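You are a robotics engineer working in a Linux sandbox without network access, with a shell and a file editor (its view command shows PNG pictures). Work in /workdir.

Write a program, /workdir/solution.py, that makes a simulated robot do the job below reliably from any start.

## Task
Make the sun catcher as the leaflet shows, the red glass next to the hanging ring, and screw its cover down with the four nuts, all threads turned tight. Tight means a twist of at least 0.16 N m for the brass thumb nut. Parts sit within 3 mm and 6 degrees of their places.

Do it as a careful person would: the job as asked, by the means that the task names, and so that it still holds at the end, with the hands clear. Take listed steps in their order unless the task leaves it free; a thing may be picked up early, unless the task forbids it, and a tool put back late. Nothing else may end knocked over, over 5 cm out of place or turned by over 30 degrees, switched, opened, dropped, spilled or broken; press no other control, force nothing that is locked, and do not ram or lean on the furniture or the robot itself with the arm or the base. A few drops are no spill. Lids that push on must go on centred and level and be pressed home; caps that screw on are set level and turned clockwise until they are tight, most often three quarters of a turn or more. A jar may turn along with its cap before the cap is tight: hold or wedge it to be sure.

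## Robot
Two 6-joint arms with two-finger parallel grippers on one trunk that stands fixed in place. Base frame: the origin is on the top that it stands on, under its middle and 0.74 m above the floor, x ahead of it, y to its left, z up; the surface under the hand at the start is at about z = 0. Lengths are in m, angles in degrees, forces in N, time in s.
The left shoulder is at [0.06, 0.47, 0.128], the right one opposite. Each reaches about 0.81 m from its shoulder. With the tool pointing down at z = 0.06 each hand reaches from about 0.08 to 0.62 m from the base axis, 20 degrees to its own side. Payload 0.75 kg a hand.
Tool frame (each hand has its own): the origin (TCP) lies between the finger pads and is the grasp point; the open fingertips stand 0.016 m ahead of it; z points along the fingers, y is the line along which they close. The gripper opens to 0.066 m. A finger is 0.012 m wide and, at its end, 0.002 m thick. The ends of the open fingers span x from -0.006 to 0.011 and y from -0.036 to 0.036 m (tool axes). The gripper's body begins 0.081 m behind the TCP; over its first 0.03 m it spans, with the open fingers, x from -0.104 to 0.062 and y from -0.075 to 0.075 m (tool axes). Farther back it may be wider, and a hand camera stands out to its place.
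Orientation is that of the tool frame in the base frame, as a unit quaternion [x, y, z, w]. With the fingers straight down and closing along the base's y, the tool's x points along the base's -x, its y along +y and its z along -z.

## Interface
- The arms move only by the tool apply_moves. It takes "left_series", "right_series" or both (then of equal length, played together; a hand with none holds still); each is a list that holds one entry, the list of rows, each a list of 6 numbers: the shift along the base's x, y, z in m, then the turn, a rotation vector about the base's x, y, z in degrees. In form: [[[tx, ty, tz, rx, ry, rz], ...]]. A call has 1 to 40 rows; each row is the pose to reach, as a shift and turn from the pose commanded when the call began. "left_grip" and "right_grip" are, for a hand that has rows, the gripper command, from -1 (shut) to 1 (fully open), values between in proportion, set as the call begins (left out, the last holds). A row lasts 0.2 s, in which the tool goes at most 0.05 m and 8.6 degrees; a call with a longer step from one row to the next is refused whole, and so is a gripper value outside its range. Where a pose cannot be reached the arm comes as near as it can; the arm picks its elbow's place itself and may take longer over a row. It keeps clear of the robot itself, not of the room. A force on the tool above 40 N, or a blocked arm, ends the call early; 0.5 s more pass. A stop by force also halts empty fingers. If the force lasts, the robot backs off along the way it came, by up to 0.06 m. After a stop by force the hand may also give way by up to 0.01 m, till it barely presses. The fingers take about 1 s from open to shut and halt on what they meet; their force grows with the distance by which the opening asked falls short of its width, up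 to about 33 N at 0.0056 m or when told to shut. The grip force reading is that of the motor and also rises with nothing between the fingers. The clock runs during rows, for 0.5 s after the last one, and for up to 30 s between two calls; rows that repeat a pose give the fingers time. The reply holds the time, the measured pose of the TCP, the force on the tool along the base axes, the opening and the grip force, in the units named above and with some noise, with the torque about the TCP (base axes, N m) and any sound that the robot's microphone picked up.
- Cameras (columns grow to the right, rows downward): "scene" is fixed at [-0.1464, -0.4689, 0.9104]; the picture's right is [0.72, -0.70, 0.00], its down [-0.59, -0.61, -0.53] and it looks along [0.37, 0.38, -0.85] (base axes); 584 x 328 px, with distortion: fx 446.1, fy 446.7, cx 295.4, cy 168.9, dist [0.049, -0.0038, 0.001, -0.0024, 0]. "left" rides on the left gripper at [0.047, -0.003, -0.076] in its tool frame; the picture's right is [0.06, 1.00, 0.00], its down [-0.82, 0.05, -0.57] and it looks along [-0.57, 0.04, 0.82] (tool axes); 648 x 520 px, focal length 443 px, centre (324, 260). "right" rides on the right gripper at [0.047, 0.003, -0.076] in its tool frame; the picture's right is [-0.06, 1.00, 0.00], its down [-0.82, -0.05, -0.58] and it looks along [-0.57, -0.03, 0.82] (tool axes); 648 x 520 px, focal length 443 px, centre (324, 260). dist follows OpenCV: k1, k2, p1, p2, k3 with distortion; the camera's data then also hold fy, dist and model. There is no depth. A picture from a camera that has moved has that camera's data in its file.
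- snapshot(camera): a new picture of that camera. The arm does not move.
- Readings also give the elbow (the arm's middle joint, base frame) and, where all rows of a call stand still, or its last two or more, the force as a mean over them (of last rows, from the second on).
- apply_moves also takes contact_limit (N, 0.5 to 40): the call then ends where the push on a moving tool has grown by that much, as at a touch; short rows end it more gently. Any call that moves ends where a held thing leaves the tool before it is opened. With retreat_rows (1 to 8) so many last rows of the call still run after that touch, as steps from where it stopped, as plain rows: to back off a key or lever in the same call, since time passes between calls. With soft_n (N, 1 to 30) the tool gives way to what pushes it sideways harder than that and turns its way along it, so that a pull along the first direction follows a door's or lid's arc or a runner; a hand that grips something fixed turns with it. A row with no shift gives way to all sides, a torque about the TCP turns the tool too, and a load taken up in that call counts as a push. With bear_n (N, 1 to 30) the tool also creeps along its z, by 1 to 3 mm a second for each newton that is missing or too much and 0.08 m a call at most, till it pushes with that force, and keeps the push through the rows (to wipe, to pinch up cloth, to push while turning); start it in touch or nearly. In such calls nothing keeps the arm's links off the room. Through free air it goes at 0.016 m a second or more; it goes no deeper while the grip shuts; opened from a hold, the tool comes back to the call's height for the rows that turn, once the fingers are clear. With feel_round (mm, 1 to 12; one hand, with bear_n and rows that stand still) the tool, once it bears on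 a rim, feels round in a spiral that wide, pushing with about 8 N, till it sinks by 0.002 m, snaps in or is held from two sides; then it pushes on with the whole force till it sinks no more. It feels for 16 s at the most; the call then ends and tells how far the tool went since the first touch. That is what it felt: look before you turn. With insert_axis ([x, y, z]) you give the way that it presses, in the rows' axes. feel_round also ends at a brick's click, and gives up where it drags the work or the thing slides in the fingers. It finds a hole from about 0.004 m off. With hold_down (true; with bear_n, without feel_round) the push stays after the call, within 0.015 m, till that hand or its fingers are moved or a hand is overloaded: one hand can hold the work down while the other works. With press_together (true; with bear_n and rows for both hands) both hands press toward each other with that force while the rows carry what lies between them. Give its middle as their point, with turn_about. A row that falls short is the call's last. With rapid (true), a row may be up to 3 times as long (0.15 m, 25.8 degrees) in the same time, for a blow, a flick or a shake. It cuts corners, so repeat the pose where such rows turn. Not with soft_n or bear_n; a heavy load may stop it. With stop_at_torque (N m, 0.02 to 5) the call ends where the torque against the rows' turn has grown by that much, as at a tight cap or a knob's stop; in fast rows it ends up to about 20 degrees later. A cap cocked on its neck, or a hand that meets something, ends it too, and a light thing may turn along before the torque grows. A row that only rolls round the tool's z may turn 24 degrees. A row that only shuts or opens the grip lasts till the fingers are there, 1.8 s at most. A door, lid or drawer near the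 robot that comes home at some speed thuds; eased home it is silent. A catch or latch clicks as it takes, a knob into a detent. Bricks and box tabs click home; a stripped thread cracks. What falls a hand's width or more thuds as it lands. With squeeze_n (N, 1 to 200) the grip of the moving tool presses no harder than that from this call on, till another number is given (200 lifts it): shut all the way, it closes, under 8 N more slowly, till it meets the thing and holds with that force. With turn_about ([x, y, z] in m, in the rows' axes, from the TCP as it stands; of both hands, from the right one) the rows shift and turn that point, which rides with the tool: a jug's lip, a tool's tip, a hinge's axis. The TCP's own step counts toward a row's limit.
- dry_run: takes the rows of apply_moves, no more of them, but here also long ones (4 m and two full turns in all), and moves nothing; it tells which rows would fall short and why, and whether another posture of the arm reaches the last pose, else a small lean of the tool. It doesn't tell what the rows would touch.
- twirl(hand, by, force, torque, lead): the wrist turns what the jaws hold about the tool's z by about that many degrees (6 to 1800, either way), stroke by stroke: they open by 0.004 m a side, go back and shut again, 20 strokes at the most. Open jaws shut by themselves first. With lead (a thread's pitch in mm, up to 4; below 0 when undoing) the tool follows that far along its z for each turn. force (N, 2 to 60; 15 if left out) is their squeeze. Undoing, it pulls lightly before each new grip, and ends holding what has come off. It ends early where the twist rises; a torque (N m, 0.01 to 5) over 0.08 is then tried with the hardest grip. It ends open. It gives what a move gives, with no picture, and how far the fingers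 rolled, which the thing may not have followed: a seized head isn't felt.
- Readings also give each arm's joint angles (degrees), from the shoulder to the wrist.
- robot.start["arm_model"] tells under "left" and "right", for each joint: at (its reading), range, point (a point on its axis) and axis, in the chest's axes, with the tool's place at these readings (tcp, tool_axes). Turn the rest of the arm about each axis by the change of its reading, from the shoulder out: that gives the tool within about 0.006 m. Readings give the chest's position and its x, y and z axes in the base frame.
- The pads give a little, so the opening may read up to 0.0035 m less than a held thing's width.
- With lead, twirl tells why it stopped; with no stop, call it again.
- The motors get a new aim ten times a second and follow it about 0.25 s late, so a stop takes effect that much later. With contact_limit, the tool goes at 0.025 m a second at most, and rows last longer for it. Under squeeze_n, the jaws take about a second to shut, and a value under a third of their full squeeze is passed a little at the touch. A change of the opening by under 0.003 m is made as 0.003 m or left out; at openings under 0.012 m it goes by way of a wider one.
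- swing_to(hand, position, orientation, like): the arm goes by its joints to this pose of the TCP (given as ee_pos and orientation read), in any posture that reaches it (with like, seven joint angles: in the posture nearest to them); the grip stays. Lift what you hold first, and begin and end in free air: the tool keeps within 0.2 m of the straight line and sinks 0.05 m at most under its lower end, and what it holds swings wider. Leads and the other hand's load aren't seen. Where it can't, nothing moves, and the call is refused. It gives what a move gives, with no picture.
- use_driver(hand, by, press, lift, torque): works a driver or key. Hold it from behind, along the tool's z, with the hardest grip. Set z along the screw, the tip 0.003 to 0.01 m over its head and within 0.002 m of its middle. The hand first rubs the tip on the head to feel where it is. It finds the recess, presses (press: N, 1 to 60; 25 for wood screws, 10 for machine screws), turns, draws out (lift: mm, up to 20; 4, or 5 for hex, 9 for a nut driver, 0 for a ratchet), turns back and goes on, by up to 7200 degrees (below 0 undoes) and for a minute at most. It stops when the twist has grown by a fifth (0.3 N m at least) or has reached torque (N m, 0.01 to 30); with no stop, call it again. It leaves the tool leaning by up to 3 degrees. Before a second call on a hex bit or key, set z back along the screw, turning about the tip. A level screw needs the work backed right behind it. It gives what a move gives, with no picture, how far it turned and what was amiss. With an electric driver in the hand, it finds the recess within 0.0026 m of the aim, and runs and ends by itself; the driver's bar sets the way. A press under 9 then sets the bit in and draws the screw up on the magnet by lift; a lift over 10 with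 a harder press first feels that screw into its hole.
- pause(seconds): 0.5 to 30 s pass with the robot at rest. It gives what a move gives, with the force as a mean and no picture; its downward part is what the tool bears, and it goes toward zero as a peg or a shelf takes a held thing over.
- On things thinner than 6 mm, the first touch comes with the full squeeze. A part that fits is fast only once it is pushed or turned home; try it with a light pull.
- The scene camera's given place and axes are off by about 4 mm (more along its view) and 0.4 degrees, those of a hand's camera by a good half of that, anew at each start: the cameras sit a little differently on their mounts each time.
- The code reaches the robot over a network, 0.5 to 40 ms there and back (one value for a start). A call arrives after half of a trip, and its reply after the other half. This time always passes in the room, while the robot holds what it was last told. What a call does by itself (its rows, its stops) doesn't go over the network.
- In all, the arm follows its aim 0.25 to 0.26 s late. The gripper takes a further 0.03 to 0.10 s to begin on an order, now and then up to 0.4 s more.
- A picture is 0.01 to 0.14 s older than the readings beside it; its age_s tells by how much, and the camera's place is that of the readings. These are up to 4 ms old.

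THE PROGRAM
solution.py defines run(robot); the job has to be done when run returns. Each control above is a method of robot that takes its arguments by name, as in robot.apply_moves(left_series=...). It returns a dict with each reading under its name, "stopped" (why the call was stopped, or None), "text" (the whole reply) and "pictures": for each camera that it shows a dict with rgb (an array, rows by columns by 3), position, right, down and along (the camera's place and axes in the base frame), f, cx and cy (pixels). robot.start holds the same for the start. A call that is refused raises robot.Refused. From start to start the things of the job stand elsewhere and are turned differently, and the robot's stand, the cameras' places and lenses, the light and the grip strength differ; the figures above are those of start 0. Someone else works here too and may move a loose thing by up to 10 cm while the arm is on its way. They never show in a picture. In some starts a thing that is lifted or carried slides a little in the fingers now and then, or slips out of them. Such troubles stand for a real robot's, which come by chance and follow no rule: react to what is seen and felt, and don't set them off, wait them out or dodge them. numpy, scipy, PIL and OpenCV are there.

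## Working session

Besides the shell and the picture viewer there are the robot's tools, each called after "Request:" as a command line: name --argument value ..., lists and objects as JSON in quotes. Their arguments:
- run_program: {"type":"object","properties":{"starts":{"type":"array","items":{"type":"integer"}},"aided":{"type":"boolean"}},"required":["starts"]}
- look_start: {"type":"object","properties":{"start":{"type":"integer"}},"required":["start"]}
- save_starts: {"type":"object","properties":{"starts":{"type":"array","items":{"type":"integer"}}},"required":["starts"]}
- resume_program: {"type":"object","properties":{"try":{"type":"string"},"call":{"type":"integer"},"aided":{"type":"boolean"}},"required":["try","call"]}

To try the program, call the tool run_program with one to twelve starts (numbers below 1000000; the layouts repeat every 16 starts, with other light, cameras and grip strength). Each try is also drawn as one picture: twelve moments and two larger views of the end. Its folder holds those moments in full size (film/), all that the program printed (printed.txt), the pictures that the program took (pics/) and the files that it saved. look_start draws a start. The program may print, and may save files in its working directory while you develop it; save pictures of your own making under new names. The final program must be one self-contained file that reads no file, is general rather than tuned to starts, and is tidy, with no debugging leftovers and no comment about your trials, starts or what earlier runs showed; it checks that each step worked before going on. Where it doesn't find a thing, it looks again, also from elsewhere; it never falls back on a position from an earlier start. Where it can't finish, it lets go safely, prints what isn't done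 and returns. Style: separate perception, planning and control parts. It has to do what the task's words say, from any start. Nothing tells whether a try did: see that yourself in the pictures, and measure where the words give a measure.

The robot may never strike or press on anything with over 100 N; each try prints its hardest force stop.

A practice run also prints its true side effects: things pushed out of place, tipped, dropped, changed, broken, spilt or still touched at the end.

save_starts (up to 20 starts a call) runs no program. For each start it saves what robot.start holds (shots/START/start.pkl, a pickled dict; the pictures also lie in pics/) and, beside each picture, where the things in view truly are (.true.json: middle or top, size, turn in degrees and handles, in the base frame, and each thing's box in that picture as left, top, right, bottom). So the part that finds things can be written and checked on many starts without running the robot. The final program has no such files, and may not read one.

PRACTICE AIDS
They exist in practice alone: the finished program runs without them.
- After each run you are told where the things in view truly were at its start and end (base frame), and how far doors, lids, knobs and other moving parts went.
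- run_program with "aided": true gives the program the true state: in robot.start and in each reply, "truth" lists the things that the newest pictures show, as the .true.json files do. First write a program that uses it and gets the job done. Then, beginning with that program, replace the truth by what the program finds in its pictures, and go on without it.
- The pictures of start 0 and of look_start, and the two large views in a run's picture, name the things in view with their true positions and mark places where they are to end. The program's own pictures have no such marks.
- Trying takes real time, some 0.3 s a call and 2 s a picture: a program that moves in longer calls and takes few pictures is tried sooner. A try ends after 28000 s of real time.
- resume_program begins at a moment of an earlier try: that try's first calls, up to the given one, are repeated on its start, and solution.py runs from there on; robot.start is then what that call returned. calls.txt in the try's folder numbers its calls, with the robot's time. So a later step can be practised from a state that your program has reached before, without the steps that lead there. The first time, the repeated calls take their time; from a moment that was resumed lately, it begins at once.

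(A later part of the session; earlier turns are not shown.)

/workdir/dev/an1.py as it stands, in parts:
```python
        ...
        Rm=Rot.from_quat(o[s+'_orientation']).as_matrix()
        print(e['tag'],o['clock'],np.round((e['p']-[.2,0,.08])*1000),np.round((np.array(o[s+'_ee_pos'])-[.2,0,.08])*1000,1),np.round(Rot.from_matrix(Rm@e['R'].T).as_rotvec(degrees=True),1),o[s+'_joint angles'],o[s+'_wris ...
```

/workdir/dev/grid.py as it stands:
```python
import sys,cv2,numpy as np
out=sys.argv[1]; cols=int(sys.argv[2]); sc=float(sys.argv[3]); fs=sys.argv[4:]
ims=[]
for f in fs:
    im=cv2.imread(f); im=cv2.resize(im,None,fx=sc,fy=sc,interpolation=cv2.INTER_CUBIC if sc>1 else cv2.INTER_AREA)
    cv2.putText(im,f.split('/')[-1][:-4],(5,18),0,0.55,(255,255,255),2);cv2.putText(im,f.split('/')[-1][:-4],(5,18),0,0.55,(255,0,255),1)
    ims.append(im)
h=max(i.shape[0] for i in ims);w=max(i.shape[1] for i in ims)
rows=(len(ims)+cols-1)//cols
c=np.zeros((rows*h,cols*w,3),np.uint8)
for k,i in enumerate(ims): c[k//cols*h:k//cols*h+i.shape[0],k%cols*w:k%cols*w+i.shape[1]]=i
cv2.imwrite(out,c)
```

View /workdir/dev/a.png

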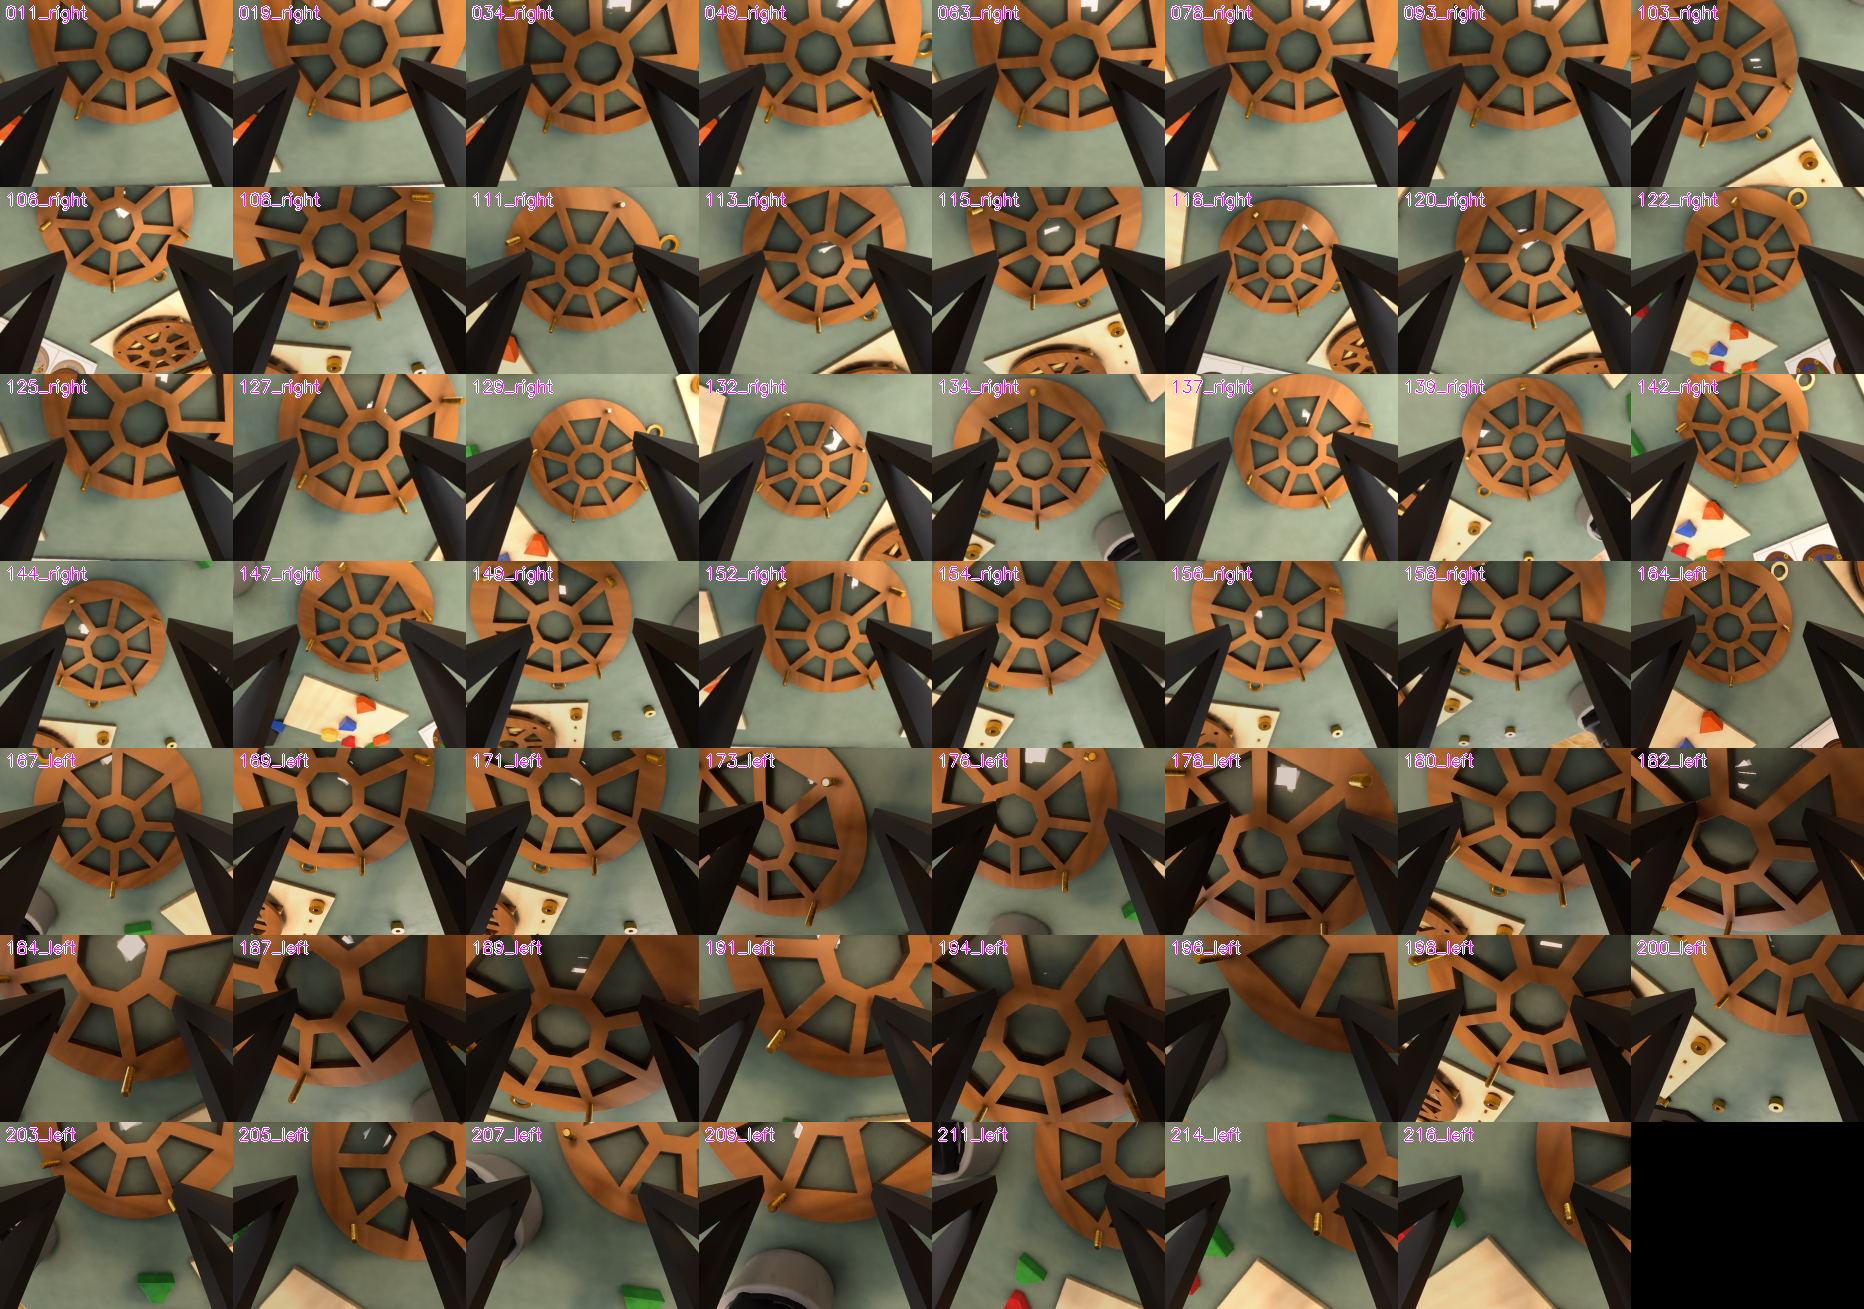

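```bash
cd /workdir; cat > dev/an2.py <<'E'
import pickle,numpy as np
from scipy.spatial.transform import Rotation as Rot
np.set_printoptions(linewidth=200,suppress=True)
st,log=pickle.load(open('runs/004_start0/log.pkl','rb'))
for e in log:
    if e['kind']=='move' and e['tag']=='rand':
        o=e['o'];s=e['side']
        Rm=Rot.from_quat(o[s+'_orientation']).as_matrix()
        ex=[l for l in o['text'].split('\n') if not l.startswith(('left_','right_','chest','clock')) and 'joints allow' not in l]
        print(s[0],o['clock'],np.round((e['p'])*1000),np.round((np.array(o[s+'_ee_pos'])-e['p'])*1000,1),np.round(Rot.from_matrix(Rm@e['R'].T).as_rotvec(degrees=True),1),o[s+'_joint angles'][-1],o['stopped'],ex)
E
python3 dev/an2.py
```

```text
r 75.9 [174.  23. 101.] [-2.6 -3.  -4.9] [-0.4  0.1 -0.2] 16.0 None []
r 77.3 [208.  -2. 144.] [ -4.8  -0.4 -13.7] [-0.8  0.5  0.5] 19.4 None []
r 79.5 [199.   6.  78.] [ 0.7 -5.  -3.7] [-0.5  1.  -0.6] -32.9 None []
r 83.5 [171.  28. 115.] [  1.2  -1.5 -13.1] [-1.9 -0.6  0.4] 87.1 None []
r 86.0 [207. -18. 111.] [ -2.9   0.6 -11.2] [-0.8  0.3  0.1] 15.5 None []
r 87.4 [216.  -2. 112.] [  1.1  -1.4 -11.2] [-0.8  0.8 -0.7] 0.4 None []
r 89.4 [142. -11. 160.] [ 4.5 -1.  -7.8] [-0.9 -0.3  0.2] 51.5 None []
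r 91.0 [214. -23. 107.] [-1.9 -5.2 -3.4] [-0.1  0.1  0.1] 18.6 None []
r 94.3 [165.  86. 154.] [  7.5 -13.1 -11.4] [-1.9  0.5 11.4] 128.3 None ['right hand out of reach, approached as far as the arm can: row 14 (row 14: the arm is stretched; short by 0.005 m and 4.0 degrees)']
r 96.6 [202.   0.  89.] [  0.5 -15.1 -14.5] [-2.5  0.6 11.3] 69.0 None []
r 98.0 [202.   0.  94.] [  0.4 -15.9  -8.2] [ 0.3  0.  11.2] 47.9 None []
r 100.0 [150.  47. 165.] [  7.1 -15.1 -20.8] [-0.7 -0.8 11. ] 98.5 None []
r 102.1 [157.   7. 166.] [  1.  -13.2  -6.9] [ 1.4  1.  10.9] 45.9 None []
r 105.7 [236. -19. 119.] [  0.  -10.8 -15. ] [-2.8  2.8 11.1] -67.4 None []
r 109.5 [184. -19. 145.] [  2.9 -12.1 -14.4] [ 0.1  0.7 11.8] 46.5 None []
r 113.3 [246.  18. 167.] [  5.6 -14.5  -7.4] [-2.7  3.1 10.4] -65.6 None []
r 118.4 [183.  60. 167.] [  7.1 -11.5 -18.8] [-2.1  0.6 11.3] 111.6 None []
r 122.8 [215. -28. 163.] [  1.7 -11.4 -14.5] [-1.8  3.4 11. ] -36.0 None []
r 127.8 [164.  72. 145.] [  6.  -13.8  -8.7] [-1.7  0.9 11.4] 138.1 None []
r 132.5 [179. -19. 124.] [  2.1 -12.3 -13.8] [-1.6  0.1 11.1] -23.5 None []
r 135.7 [159.   3. 116.] [  6.6 -15.7  -7.2] [-1.  -0.1 11.4] 69.2 None []
r 139.5 [201.   7.  96.] [  0.6 -12.6  -7.8] [-1.4  1.5 11. ] -50.9 None []
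r 140.9 [207.   4. 128.] [  1.6 -14.1  -8.1] [-1.1  2.  11.7] -36.4 None []
r 142.7 [236.   9. 110.] [  2.7 -11.7 -16.1] [-1.6  1.  11.4] -73.6 None []
l 153.4 [209.  31. 161.] [-2.2  2.8  2.9] [-0.2  0.6  0.4] 19.6 None []
l 156.4 [228.  11. 110.] [ 0.8  2.1 -2.6] [1.9 2.  0.8] -63.9 None []
l 160.3 [166. -30.  87.] [15.  12.5  2.3] [ 1.7 -3.2 39.4] -175.0 None ['left hand out of reach, approached as far as the arm can: row 16 (row 16: joint 6 at its end (1 is at the shoulder); short by 0.003 m and 8.0 degrees)']
l 161.1 [146.  33. 168.] [ 35.5 -50.2 -78.4] [  4.7 -12.2 139.2] -175.1 None ['left hand out of reach, approached as far as the arm can: row 1 (row 1: joint 6 at its end (1 is at the shoulder); short by 0.008 m and 8.0 degrees)']
l 163.7 [220. -21. 124.] [ 19.3 -42.6 -67.5] [ -5.5 -20.  125.7] -106.4 None ['left hand out of reach, approached as far as the arm can: row 10 (row 10: the arm is stretched; short by 0.004 m and 3.0 degrees)']
l 164.9 [205.  -2. 152.] [ 21.  -41.4 -75.4] [  8.5  -3.2 127.9] -103.9 None []
l 166.1 [209.  16.  98.] [ 26.6 -42.3 -59.3] [ -8.1 -19.3 127.1] -104.2 None []
l 168.6 [183.  35. 161.] [ 28.6 -48.1 -92.5] [-10.7  -4.8 158.6] -175.1 None ['left hand out of reach, approached as far as the arm can: row 10 (row 10: joint 6 at its end (1 is at the shoulder); short by 0.005 m and 7.0 degrees)']
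l 170.2 [173.   3.  83.] [ 33.6 -48.  -60. ] [  0.9 -12.5 158.3] -146.7 None []
l 173.3 [181.  -6. 131.] [ 27.1 -43.9 -94.9] [  4.6 -22.7 141.2] -67.6 None ['left hand out of reach, approached as far as the arm can: row 12 (row 12: joint 2 at its end (1 is at the shoulder); short by 0.005 m and 8.0 degrees)']
l 176.4 [127.  27. 132.] [ 32.6 -42.1 -99.5] [  3.7 -12.2 143.9] -145.0 None []
l 177.8 [224.   4. 112.] [-50.1 -31.  -79.6] [   7.6   -1.9 -155.4] -174.9 None ['left hand out of reach, approached as far as the arm can: row 4 (row 4: joint 6 at its end (1 is at the shoulder); short by 0.004 m and 3.0 degrees)']
l 182.6 [192.  -2. 120.] [-42.9 -25.8 -79.3] [   2.5   19.1 -155. ] -23.5 None []
l 187.2 [237.  46.  82.] [-45.8 -46.1 -55.3] [   2.7  -16.6 -130. ] -174.5 None ['left hand out of reach, approached as far as the arm can: row 20 (row 20: joint 6 at its end (1 is at the shoulder); short by 0.004 m and 8.0 degrees)']
l 191.3 [167.   9. 105.] [-50.3 -32.3 -73.9] [ -16.6   10.2 -130.6] -45.3 None []
l 195.3 [239.  36. 130.] [-49.5 -35.3 -81.7] [  21.7   18.  -128.9] -166.8 None []
l 196.7 [217.  93. 166.] [-47.6 -38.2 -78.5] [  12.3    8.5 -131.4] -147.9 None []
l 200.1 [198.   5. 162.] [-50.7 -33.4 -75.3] [   3.3   12.6 -131.5] -47.3 None []
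l 202.9 [195.  -6. 149.] [-49.2 -35.7 -82.2] [  -7.2   17.5 -130.8] 24.4 None []
l 205.2 [144.  17. 150.] [-46.6 -34.6 -82.3] [   5.1   15.1 -130.3] -29.5 None []
l 207.2 [167.  39. 115.] [-55.5 -42.2 -69.1] [  17.6   -1.  -103.4] -73.6 None ["left hand out of reach, approached as far as the arm can: row 7 (row 7: the arm would meet the robot's body; short by 0.003 m and 4.0 degrees)"]
l 210.2 [192.  21. 156.] [-57.2 -43.3 -68.3] [ -23.4    4.8 -102.9] -10.1 None []
l 211.6 [200. -24. 115.] [-54.4 -37.5 -61.4] [ -18.1    0.9 -103.6] 11.9 None []
l 212.7 [196. -42. 120.] [-54.1 -40.1 -63.1] [ -17.1   -4.7 -104. ] 27.5 None []
```

```bash
cd /workdir; cat > dev/kin0.py <<'E'
import numpy as np
from scipy.spatial.transform import Rotation as Rot
J=[0,1,3,4,5,6]
def rodr(a,t):
    K=np.array([[0,-a[2],a[1]],[a[2],0,-a[0]],[-a[1],a[0],0]]);return np.eye(3)+np.sin(t)*K+(1-np.cos(t))*K@K
class Kin:
    def __init__(s,start,side):
        m=start['arm_model'][side];c=np.array(start['chest position'])
        s.q0=np.radians(np.array(m['at'])[J]);s.pt=np.array(m['point'])[J]+c
        s.ax=np.array(m['axis'])[J];s.ax/=np.linalg.norm(s.ax,axis=1)[:,None]
        s.p0=np.array(m['tcp'])+c;s.R0=Rot.from_matrix(np.array(m['tool_axes']).T).as_matrix()
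        s.lim=np.radians(np.array(m['range'])[J])
    def fk(s,q,jac=False):
        R=np.eye(3);t=np.zeros(3);A=[];P=[]
        for a,p,d in zip(s.ax,s.pt,q-s.q0):
            A.append(R@a);P.append(R@p+t)
            r=rodr(a,d);t=t+R@(p-r@p);R=R@r
        p=R@s.p0+t;R=R@s.R0
        if jac:
            A=np.array(A);P=np.array(P)
            return p,R,np.vstack([np.cross(A,p-P).T,A.T]),P,A
        return p,R
    def ik(s,p,R,q):
        q=q.copy()
        for i in range(40):
            p1,R1,Jm,_,_=s.fk(q,True)
            e=np.r_[p-p1,Rot.from_matrix(R@R1.T).as_rotvec()]
            if np.abs(e).max()<1e-7:break
            q+=np.clip(np.linalg.solve(Jm.T@Jm+1e-7*np.eye(6),Jm.T@e),-.3,.3)
        return q
E
cat > dev/an3.py <<'E'
import pickle,numpy as np,sys
sys.path.insert(0,'dev')
from kin0 import *
import matplotlib; matplotlib.use('Agg'); import matplotlib.pyplot as plt
np.set_printoptions(linewidth=200,suppress=True,precision=2)
st,log=pickle.load(open('runs/004_start0/log.pkl','rb'))
K={s:Kin(st,s) for s in('left','right')}
D=[];res=[]
for e in log:
    if e['kind']=='move':
        o=e['o'];s=e['side'];k=K[s]
        q=np.radians(np.array(o[s+'_joint angles'])[J])
        p,R,Jm,_,_=k.fk(q,True);Rm=Rot.from_quat(o[s+'_orientation']).as_matrix();pm=np.array(o[s+'_ee_pos'])
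        res.append(np.r_[(pm-p)*1000,Rot.from_matrix(Rm@R.T).as_rotvec(degrees=True)])
        if s=='right' and o['clock']<93:
            qc=k.ik(e['p'],e['R'],q);qm=k.ik(pm,Rm,q)
            tau=Jm.T@np.r_[o[s+'_wrist_force'],o[s+'_ft_torque']]
            D.append(np.r_[np.degrees(qc),np.degrees(qm),np.degrees(q),tau])
res=np.array(res);print(res.mean(0),res.std(0),np.abs(res).max(0))
D=np.array(D)
f,a=plt.subplots(6,3,figsize=(18,14))
for j in range(6):
    a[j,0].plot(D[2:-9,j],'.-');a[j,0].plot(D[2:-9,6+j],'.-');a[j,0].plot(D[2:-9,12+j],'.')
    a[j,1].plot(D[:,j]-D[:,6+j],'.-');a[j,1].grid()
    a[j,2].plot(D[:,j]-D[:,6+j],D[:,18+j],'.');a[j,2].grid()
plt.tight_layout();plt.savefig('dev/a.png',dpi=90)
E
python3 dev/an3.py
```

```text
Traceback (most recent call last):
  File "/workdir/dev/an3.py", line 4, in <module>
    import matplotlib; matplotlib.use('Agg'); import matplotlib.pyplot as plt
    ^^^^^^^^^^^^^^^^^
ModuleNotFoundError: No module named 'matplotlib'
```

```bash
cd /workdir; pip list 2>/dev/null; free -g; cat > dev/plot.py <<'E'
import numpy as np,cv2
COL=[(200,80,0),(0,120,255),(0,160,0),(0,0,220),(160,0,160),(0,160,160),(90,90,90)]
def panel(series,w=600,h=220,title='',lines=True):
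    im=np.full((h,w,3),255,np.uint8)
    S=[(np.arange(len(s)),np.asarray(s)) if not isinstance(s,tuple) else (np.asarray(s[0]),np.asarray(s[1])) for s in series]
    x0=min(s[0].min() for s in S);x1=max(s[0].max() for s in S)+1e-9;y0=min(s[1].min() for s in S);y1=max(s[1].max() for s in S)+1e-9
    X=lambda x:(50+(x-x0)/(x1-x0)*(w-60));Y=lambda y:(h-18-(y-y0)/(y1-y0)*(h-30))
    def ticks(a,b):
        st=10**np.floor(np.log10((b-a)/3));st*=1 if (b-a)/st<8 else 2 if (b-a)/st<16 else 5
        return np.arange(np.ceil(a/st)*st,b,st)
    for t in ticks(y0,y1): cv2.line(im,(50,int(Y(t))),(w,int(Y(t))),(220,)*3);cv2.putText(im,'%.4g'%round(t,8),(2,int(Y(t))+4),0,.38,(0,0,0))
    for t in ticks(x0,x1): cv2.line(im,(int(X(t)),0),(int(X(t)),h-18),(220,)*3);cv2.putText(im,'%.4g'%round(t,8),(int(X(t))-8,h-4),0,.38,(0,0,0))
    for k,(x,y) in enumerate(S):
        P=np.c_[X(x),Y(y)].astype(np.int32)
        if lines: cv2.polylines(im,[P],False,COL[k%7],1,cv2.LINE_AA)
        for p in P: cv2.circle(im,tuple(map(int,p)),2,COL[k%7],-1)
    cv2.putText(im,title,(55,12),0,.45,(0,0,0))
    return im
def save(path,rows): cv2.imwrite(path,np.vstack([np.hstack(r) for r in rows]))
E
python3 - <<'E'
s=open('dev/an3.py').read()
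s=s.replace("import matplotlib; matplotlib.use('Agg'); import matplotlib.pyplot as plt","from plot import *")
s=s[:s.index('f,a=plt')]+"""save('dev/a.png',[[panel([D[2:-9,j],D[2:-9,6+j],D[2:-9,12+j]]),panel([D[:,j]-D[:,6+j]]),panel([(D[:,j]-D[:,6+j],D[:,18+j])],w=400,lines=False)] for j in range(6)])"""
open('dev/an3.py','w').write(s)
E
python3 dev/an3.py
```

```text
               total        used        free      shared  buff/cache   available
Mem:               3           0           3           0           0           3
Swap:              0           0           0
[0.31 0.06 0.23 0.   0.01 0.01] [0.25 0.18 0.29 0.07 0.06 0.05] [0.83 0.55 0.87 0.22 0.14 0.17]
```

View /workdir/dev/a.png

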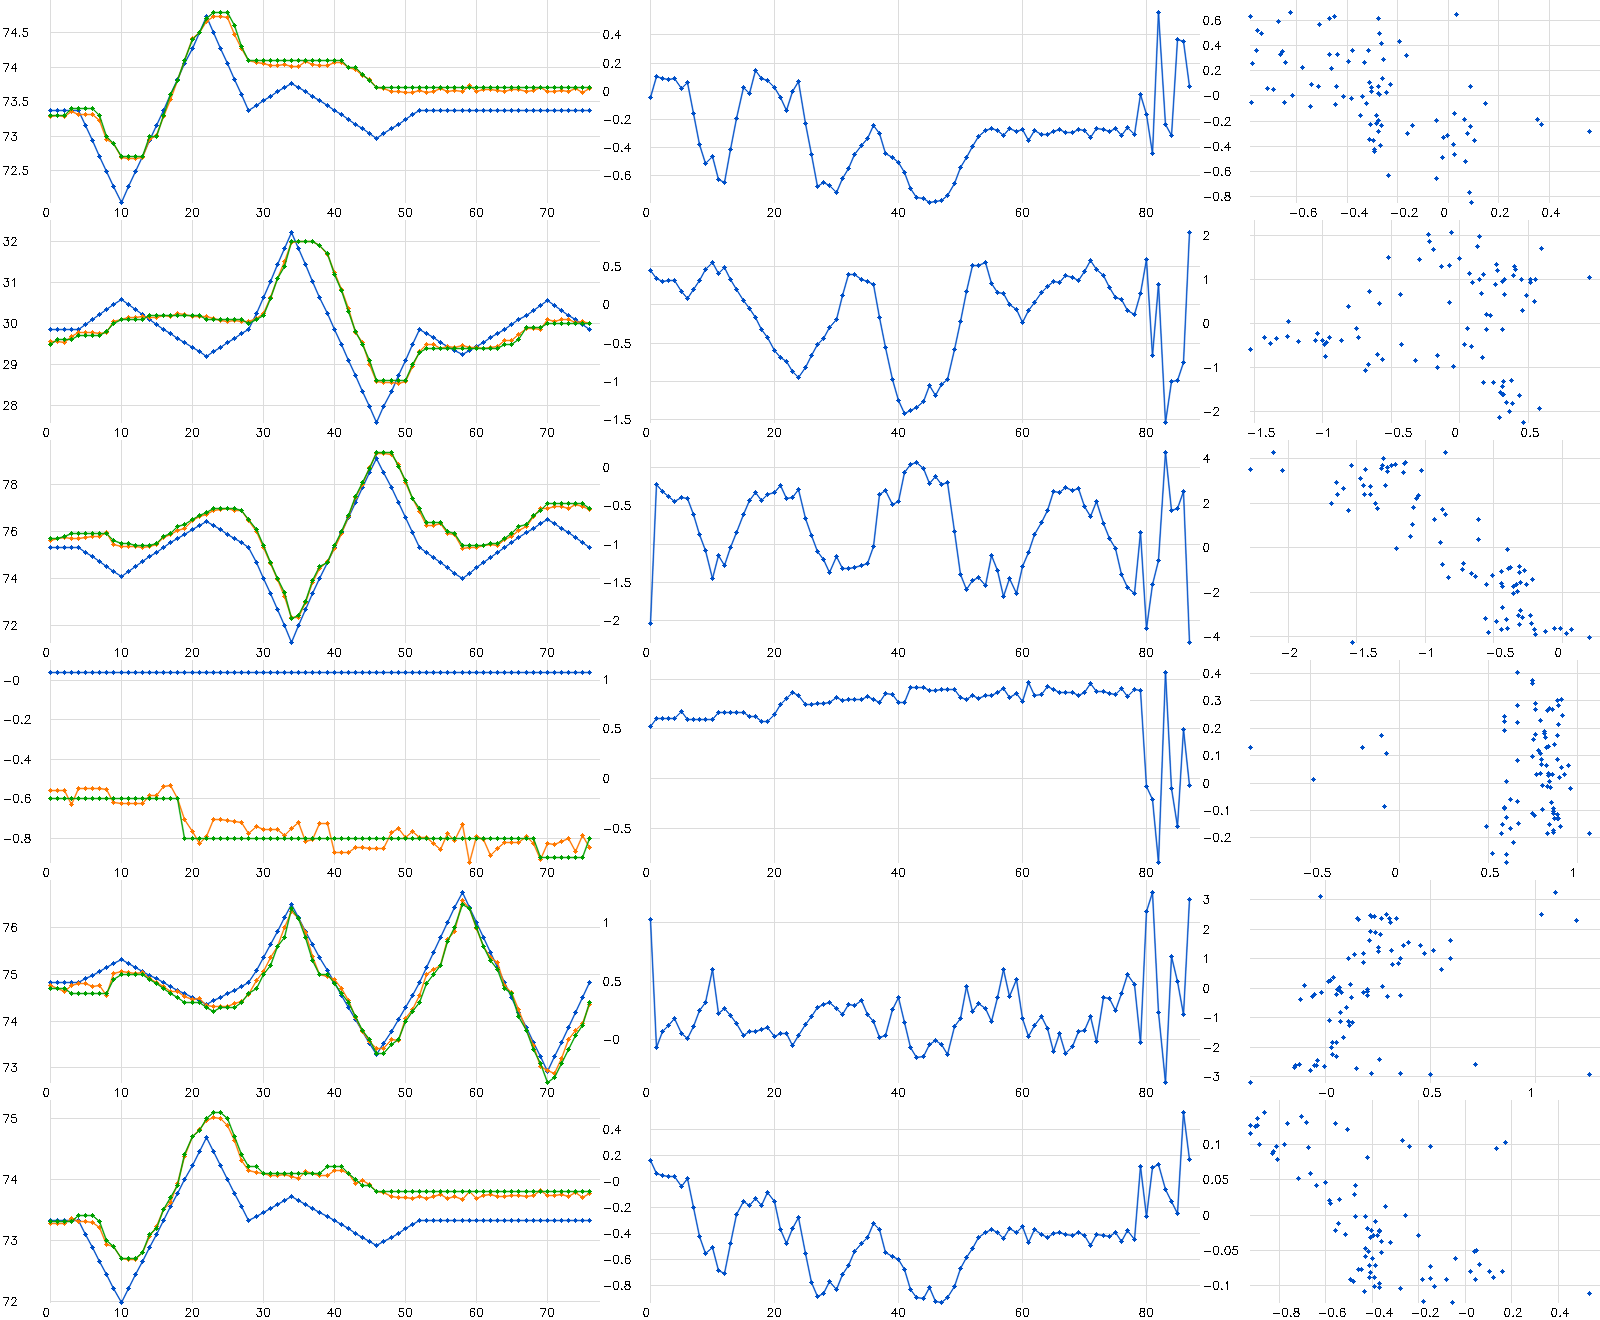

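```bash
cd /workdir; python3 - <<'E'
import pickle,cv2,numpy as np
ims=[]
for s in range(16):
    d=pickle.load(open(f'shots/{s}/start.pkl','rb'))
    for c in('left','right'):
        im=cv2.resize(d['pictures'][c]['rgb'][:,:,::-1],None,fx=.37,fy=.37,interpolation=cv2.INTER_AREA)
        cv2.putText(im,f'{s}{c[0]}',(3,15),0,.5,(255,255,255),1);ims.append(im)
    print(s,d['left_ee_pos'],d['left_orientation'],d['right_ee_pos'],d['right_orientation'],d['right_joint angles'][-1],d['left_joint angles'][-1],d['arm_model']['right']['point'][0])
cv2.imwrite('dev/a.png',np.vstack([np.hstack(ims[i:i+8]) for i in range(0,32,8)]))
E
```

```text
0 [0.3495, 0.0399, 0.2081] [0.004, 1.0, 0.01, -0.007] [0.3596, -0.3324, 0.2705] [0.0, 1.0, -0.004, -0.009] 24.6 55.5 [0.06, -0.47, -0.048]
1 [0.3484, 0.0483, 0.2083] [0.004, 1.0, 0.01, -0.007] [0.3013, -0.1854, 0.2606] [-0.002, 1.0, -0.008, -0.006] 49.5 55.1 [0.06, -0.47, -0.048]
2 [0.3396, 0.0923, 0.2091] [0.003, 1.0, 0.009, -0.007] [0.3676, -0.1971, 0.2103] [-0.003, 1.0, -0.007, -0.008] 41.2 53.0 [0.06, -0.47, -0.048]
3 [0.3506, 0.0311, 0.2083] [0.005, 1.0, 0.01, -0.007] [0.3144, -0.2759, 0.2877] [-0.001, 1.0, -0.005, -0.008] 37.2 55.9 [0.06, -0.47, -0.048]
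4 [0.3295, 0.1257, 0.2084] [0.003, 1.0, 0.009, -0.007] [0.2921, -0.2001, 0.2747] [-0.003, 1.0, -0.008, -0.006] 49.0 51.6 [0.06, -0.47, -0.048]
5 [0.3494, 0.0417, 0.2071] [0.004, 1.0, 0.01, -0.007] [0.353, -0.2213, 0.2098] [-0.002, 1.0, -0.006, -0.008] 40.0 55.4 [0.06, -0.47, -0.048]
6 [0.287, 0.0026, 0.2071] [0.005, 1.0, 0.01, -0.005] [0.272, -0.2269, 0.3203] [-0.001, 1.0, -0.008, -0.006] 48.8 63.5 [0.06, -0.47, -0.048]
7 [0.3478, 0.0569, 0.2081] [0.003, 1.0, 0.01, -0.007] [0.3442, -0.237, 0.2112] [-0.003, 1.0, -0.006, -0.006] 39.1 54.8 [0.06, -0.47, -0.048]
8 [0.3502, 0.0383, 0.2074] [0.004, 1.0, 0.01, -0.007] [0.2779, -0.2186, 0.2938] [-0.003, 1.0, -0.007, -0.006] 48.7 55.6 [0.06, -0.47, -0.048]
9 [0.3483, 0.0498, 0.2073] [0.004, 1.0, 0.01, -0.007] [0.342, -0.3083, 0.2817] [-0.003, 1.0, -0.003, -0.008] 29.5 55.1 [0.06, -0.47, -0.048]
10 [0.3486, 0.0523, 0.2087] [0.004, 1.0, 0.01, -0.007] [0.3497, -0.2273, 0.2109] [-0.003, 1.0, -0.006, -0.008] 39.6 54.9 [0.06, -0.47, -0.048]
11 [0.3467, 0.0613, 0.2077] [0.004, 1.0, 0.009, -0.007] [0.3563, -0.3286, 0.2379] [0.0, 1.0, -0.004, -0.008] 25.4 54.4 [0.06, -0.47, -0.048]
12 [0.3443, 0.0752, 0.2076] [0.003, 1.0, 0.01, -0.007] [0.3847, -0.2536, 0.2095] [-0.003, 1.0, -0.005, -0.008] 33.3 53.9 [0.06, -0.47, -0.048]
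13 [0.2852, 0.0479, 0.266] [0.003, 1.0, 0.009, -0.005] [0.4125, -0.3029, 0.2106] [-0.001, 1.0, -0.004, -0.01] 25.2 61.5 [0.06, -0.47, -0.048]
14 [0.2831, 0.0548, 0.2604] [0.003, 1.0, 0.011, -0.005] [0.3067, -0.1743, 0.2668] [-0.003, 1.0, -0.008, -0.006] 49.8 61.4 [0.06, -0.47, -0.048]
15 [0.3792, 0.1737, 0.2092] [0.002, 1.0, 0.007, -0.008] [0.3551, -0.2188, 0.2366] [-0.004, 1.0, -0.005, -0.008] 40.0 42.6 [0.06, -0.47, -0.048]
```

View /workdir/dev/a.png

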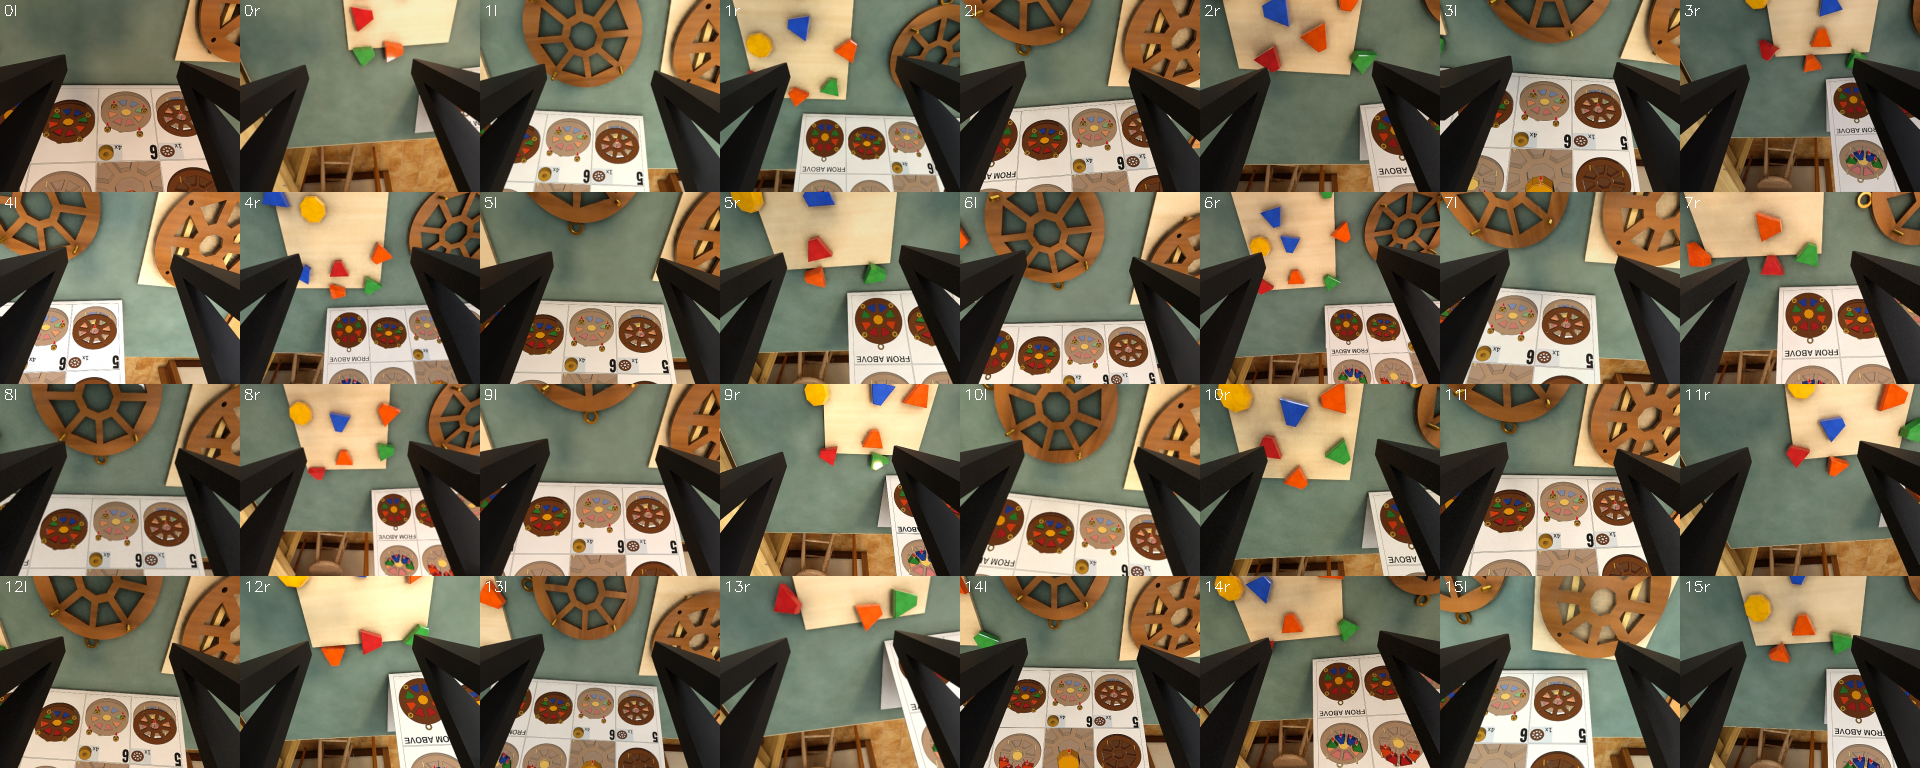

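```bash
cd /workdir; cat > dev/geo0.py <<'E'
import pickle,numpy as np,cv2,sys
from scipy.spatial.transform import Rotation as Rot
from scipy.optimize import least_squares
np.set_printoptions(linewidth=200,suppress=True,precision=2)
def camT(p):
    T=np.eye(4);T[:3,:3]=Rot.from_matrix(np.c_[p['right'],p['down'],p['along']]).as_matrix();T[:3,3]=p['position'];return T
def se3(v):
    T=np.eye(4);T[:3,:3]=Rot.from_rotvec(v[3:]).as_matrix();T[:3,3]=v[:3];return T
def proj(p,T,X):
    Y=X@T[:3,:3].T+T[:3,3];return Y[:,:2]/Y[:,2:]*p['f']+[p['cx'],p['cy']]
def rot2(a):return np.array([[np.cos(a),-np.sin(a)],[np.sin(a),np.cos(a)]])
def polys(g):
    ao,r1,r2,h=g[:4];t=np.tan(np.pi/8);c=np.cos(np.pi/8)
    w1=r1*t-h/c;w2=r2*t-h/c
    P=[np.array([[r1,-w1],[r2,-w2],[r2,w2],[r1,w1]])@rot2(np.pi/8+k*np.pi/4).T for k in range(8)]
    P.append(np.array([[np.cos(a),np.sin(a)] for a in np.arange(8)*np.pi/4])*ao/c)
    return P
def samples(g):
    X=[];N=[]
    for P in polys(g):
        for i in range(len(P)):
            a,b=P[i],P[(i+1)%len(P)];d=(b-a)/np.linalg.norm(b-a)
            n=4 if len(P)==8 or i==3 else 10
            for u in np.linspace(.2 if n==4 else .1,.8 if n==4 else .9,n):X.append(a+(b-a)*u);N.append([-d[1],d[0]])
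    for a in np.linspace(0,2*np.pi,120,endpoint=False):X.append([.095*np.cos(a),.095*np.sin(a)]);N.append([np.cos(a),np.sin(a)])
    X=np.array(X);N=np.array(N);z=np.zeros((len(X),1))
    return np.hstack([X,z]),np.hstack([N,z])
def woodmask(rgb):
    f=cv2.GaussianBlur(rgb,(0,0),1).astype(np.float32)+2
    rg=f[...,0]/f[...,1];bg=f[...,2]/f[...,1]
    return (rg>1.4)&(rg<2.6)&(bg>.2)&(bg<.7)&(f[...,0]>60)
def coarse(p,g,c,z):
    T=np.linalg.inv(camT(p));n=161;res=.002
    xs=(np.arange(n)-n//2)*res;X=np.stack(np.meshgrid(xs+c[0],xs+c[1]),-1).reshape(-1,2)
    uv=proj(p,T,np.c_[X,np.full(len(X),z)]).reshape(n,n,2).astype(np.float32)
    m=woodmask(p['rgb']).astype(np.float32)*2-1;m[p['rgb'].max(2)<55]=0
    top=cv2.remap(m,uv[...,0],uv[...,1],cv2.INTER_LINEAR)
    best=None
    for s in(.92,1,1.08):
      for a in np.radians(np.arange(-22.5,22.5,3)):
        t=np.zeros((111,111),np.float32);cv2.circle(t,(55,55),int(s*52),-1,-1);cv2.circle(t,(55*16,55*16),int(s*47.5*16),1,-1,shift=4)
        for P in polys(g):cv2.fillPoly(t,[np.round((P@rot2(a).T*s/res+55)*16).astype(np.int32)],-1,shift=4)
        r=cv2.matchTemplate(top,t,cv2.TM_CCORR)/s;_,v,_,l=cv2.minMaxLoc(r)
        if best is None or v>best[0]:best=(v,a,l,s)
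    v,a,l,s=best;pos=np.array([c[0]+(l[0]+55-n//2)*res,c[1]+(l[1]+55-n//2)*res,z])
    pos=p['position']+(pos-p['position'])/s
    return T@se3(np.r_[pos,0,0,a])
def search(p,T,X,N,rng):
    f=p['feat'];u=proj(p,T,X);t=proj(p,T,X+1e-4*np.cross([0,0,1],N))-u;t/=np.linalg.norm(t,axis=1)[:,None]
    n=np.c_[t[:,1],-t[:,0]];n*=np.sign(((proj(p,T,X+1e-4*N)-u)*n).sum(1))[:,None]
    s=np.arange(-rng-2,rng+2.01,.5)
    Q=u[:,None]+n[:,None]*s[None,:,None]
    pr=sum(cv2.remap(f,(Q[...,0]+k*t[:,None,0]).astype(np.float32),(Q[...,1]+k*t[:,None,1]).astype(np.float32),cv2.INTER_CUBIC,borderMode=cv2.BORDER_REPLICATE) for k in(-1.5,0,1.5))/3
    d=pr[:,:-4]-pr[:,4:];s=s[2:-2]
    i=np.clip(d.argmax(1),1,d.shape[1]-2);r=np.arange(len(i));a,b,c=d[r,i-1],d[r,i],d[r,i+1]
    off=s[i]+.5*np.clip(.5*(a-c)/np.minimum(a-2*b+c,-1e-6),-1,1)
    ok=(b>12)&(u[:,0]>5)&(u[:,0]<642)&(u[:,1]>5)&(u[:,1]<514)
    fin=cv2.remap(p['fing'],u[:,:1].astype(np.float32),u[:,1:].astype(np.float32),cv2.INTER_NEAREST)[:,0]
    return u+n*off[:,None],n,ok&(fin==0)
def prep(p):
    f=p['rgb'].astype(np.float32);p['feat']=f[...,0]-.6*f[...,2]
    m=(cv2.GaussianBlur(p['rgb'],(0,0),1).max(2)<62).astype(np.uint8);m=cv2.morphologyEx(m,cv2.MORPH_OPEN,np.ones((15,15)))
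    k,l=cv2.connectedComponents(m);keep=np.isin(l,[v for v in np.unique(l[-1]) if v]).astype(np.uint8);p['fing']=cv2.dilate(keep,np.ones((13,13)))
def fit(p,T,g):
    X,N=samples(g)
    for rng in(12,8,5,3,2):
        q,n,ok=search(p,T,X,N,rng)
        r=least_squares(lambda v:((proj(p,T@se3(v),X[ok])-q[ok])*n[ok]).sum(1),np.zeros(6),loss='cauchy',f_scale=rng/5,x_scale=[1,1,1,10,10,10])
        T=T@se3(r.x)
    return T,q,n,ok,r.fun
def draw(p,T,g,q=None,ok=None,sc=2):
    im=cv2.resize(p['rgb'][...,::-1],None,fx=sc,fy=sc,interpolation=cv2.INTER_CUBIC)
    a=np.linspace(0,2*np.pi,100)
    for P in polys(g)+[np.c_[np.cos(a),np.sin(a)]*.095]:
        cv2.polylines(im,[np.round(((proj(p,T,np.c_[P,np.zeros(len(P))])+.5)*sc-.5)*16).astype(np.int32)],True,(255,255,0),1,cv2.LINE_AA,4)
    return im
def joint(ps,Ts,g,free_c=False):
    for it in range(3):
        obs=[]
        for i,p in enumerate(ps):
            Ts[i],q,n,ok,_=fit(p,Ts[i],g);obs.append((q,n,ok))
        def f(v):
            X,_=samples(g+v[:4]);return np.concatenate([((proj(p,T@se3(v[4+6*i:10+6*i]),X[ok])-q[ok])*n[ok]).sum(1) for i,(p,T,(q,n,ok)) in enumerate(zip(ps,Ts,obs))])
        r=least_squares(f,np.zeros(4+6*len(ps)),loss='cauchy',f_scale=.5);g=g+r.x[:4];print(g*1000,np.median(np.abs(r.fun)))
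    return g
if __name__=='__main__':
    log=pickle.load(open('runs/003_start0/log.pkl','rb'))
    st,l4=pickle.load(open('runs/004_start0/log.pkl','rb'))
    for name,ps,g,c,z in(('frameL',[log[i]['pictures']['left'] for i in(4,5,6)],np.array([.0215,.031,.068,.005]),(.208,.014),.012),
        ('frameR',[e['o']['pictures']['right'] for e in l4 if e['kind']=='snap' and e['side']=='right'][7:17],np.array([.0215,.031,.068,.005]),(.208,.014),.012),
        ('cover',[log[i]['pictures']['left'] for i in(7,8,9)],np.array([.018,.034,.065,.008]),(.313,.26),.026)):
        for p in ps:prep(p)
        if name=='cover':
            for p in ps: f=p['rgb'].astype(np.float32);p['feat']=(f[...,0]-1.2*f[...,1])*2
        Ts=[coarse(p,g,c,z) for p in ps];print(name)
        g=joint(ps,Ts,g)
        for p,T in zip(ps,Ts):
            W=camT(p)@T;print(W[:3,3]*1000,Rot.from_matrix(W[:3,:3]).as_rotvec(degrees=True))
        cv2.imwrite(f'dev/{name}.png',np.hstack([draw(p,T,g,sc=1.5) for p,T in list(zip(ps,Ts))[1:3]]))
        pickle.dump((ps,Ts,g),open(f'dev/{name}.pkl','wb'))
E
python3 dev/geo0.py; python3 dev/grid.py dev/a.png 1 1 dev/frameL.png dev/cover.png
```

```text
frameL
[21.65 32.77 69.58  5.37] 0.11097460816448579
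[21.67 33.41 69.75  5.38] 0.08583771647208921
[21.67 33.41 69.75  5.38] 0.08084863254344415
[200.57  -4.62  14.46] [-1.85  0.46 -0.18]
[201.41  -2.25  14.65] [-1.82  0.39 -0.02]
[204.94  -4.17  16.1 ] [-1.83  0.02  0.74]
frameR
[21.54 32.83 69.48  5.45] 0.11770385776411757
[21.57 33.47 69.63  5.45] 0.1085150964711071
[21.57 33.47 69.63  5.46] 0.10501149901983725
[212.47  11.09   1.74] [-0.01 -3.61  0.65]
[214.9   11.43   2.83] [-0.12 -3.62  1.02]
[210.17  11.34   2.26] [ 0.   -3.63  1.33]
[212.94   9.15   2.32] [-0.   -3.61  0.77]
[212.68   9.83   1.15] [-0.16 -3.63  1.04]
[212.72  10.28   1.18] [-0.24 -3.61  1.09]
[215.53  12.21   4.74] [ 0.14 -3.63  0.8 ]
[213.09   9.15   0.87] [-0.24 -3.64  1.05]
[212.73  10.74   2.64] [ 0.38 -3.35 -0.09]
[211.33   9.12   3.04] [ 0.02 -3.42  1.54]
cover
[18.65 36.03 66.45  8.32] 0.22985421680085533
[18.7  36.36 66.64  8.34] 0.18789206678337936
[18.69 36.36 66.64  8.34] 0.1863618838018965
[309.76 253.4   28.91] [-1.81 -0.68  0.31]
[313.69 255.06  28.56] [-1.54 -1.03  0.96]
[308.08 256.73  27.25] [-1.71 -0.34  0.45]
```

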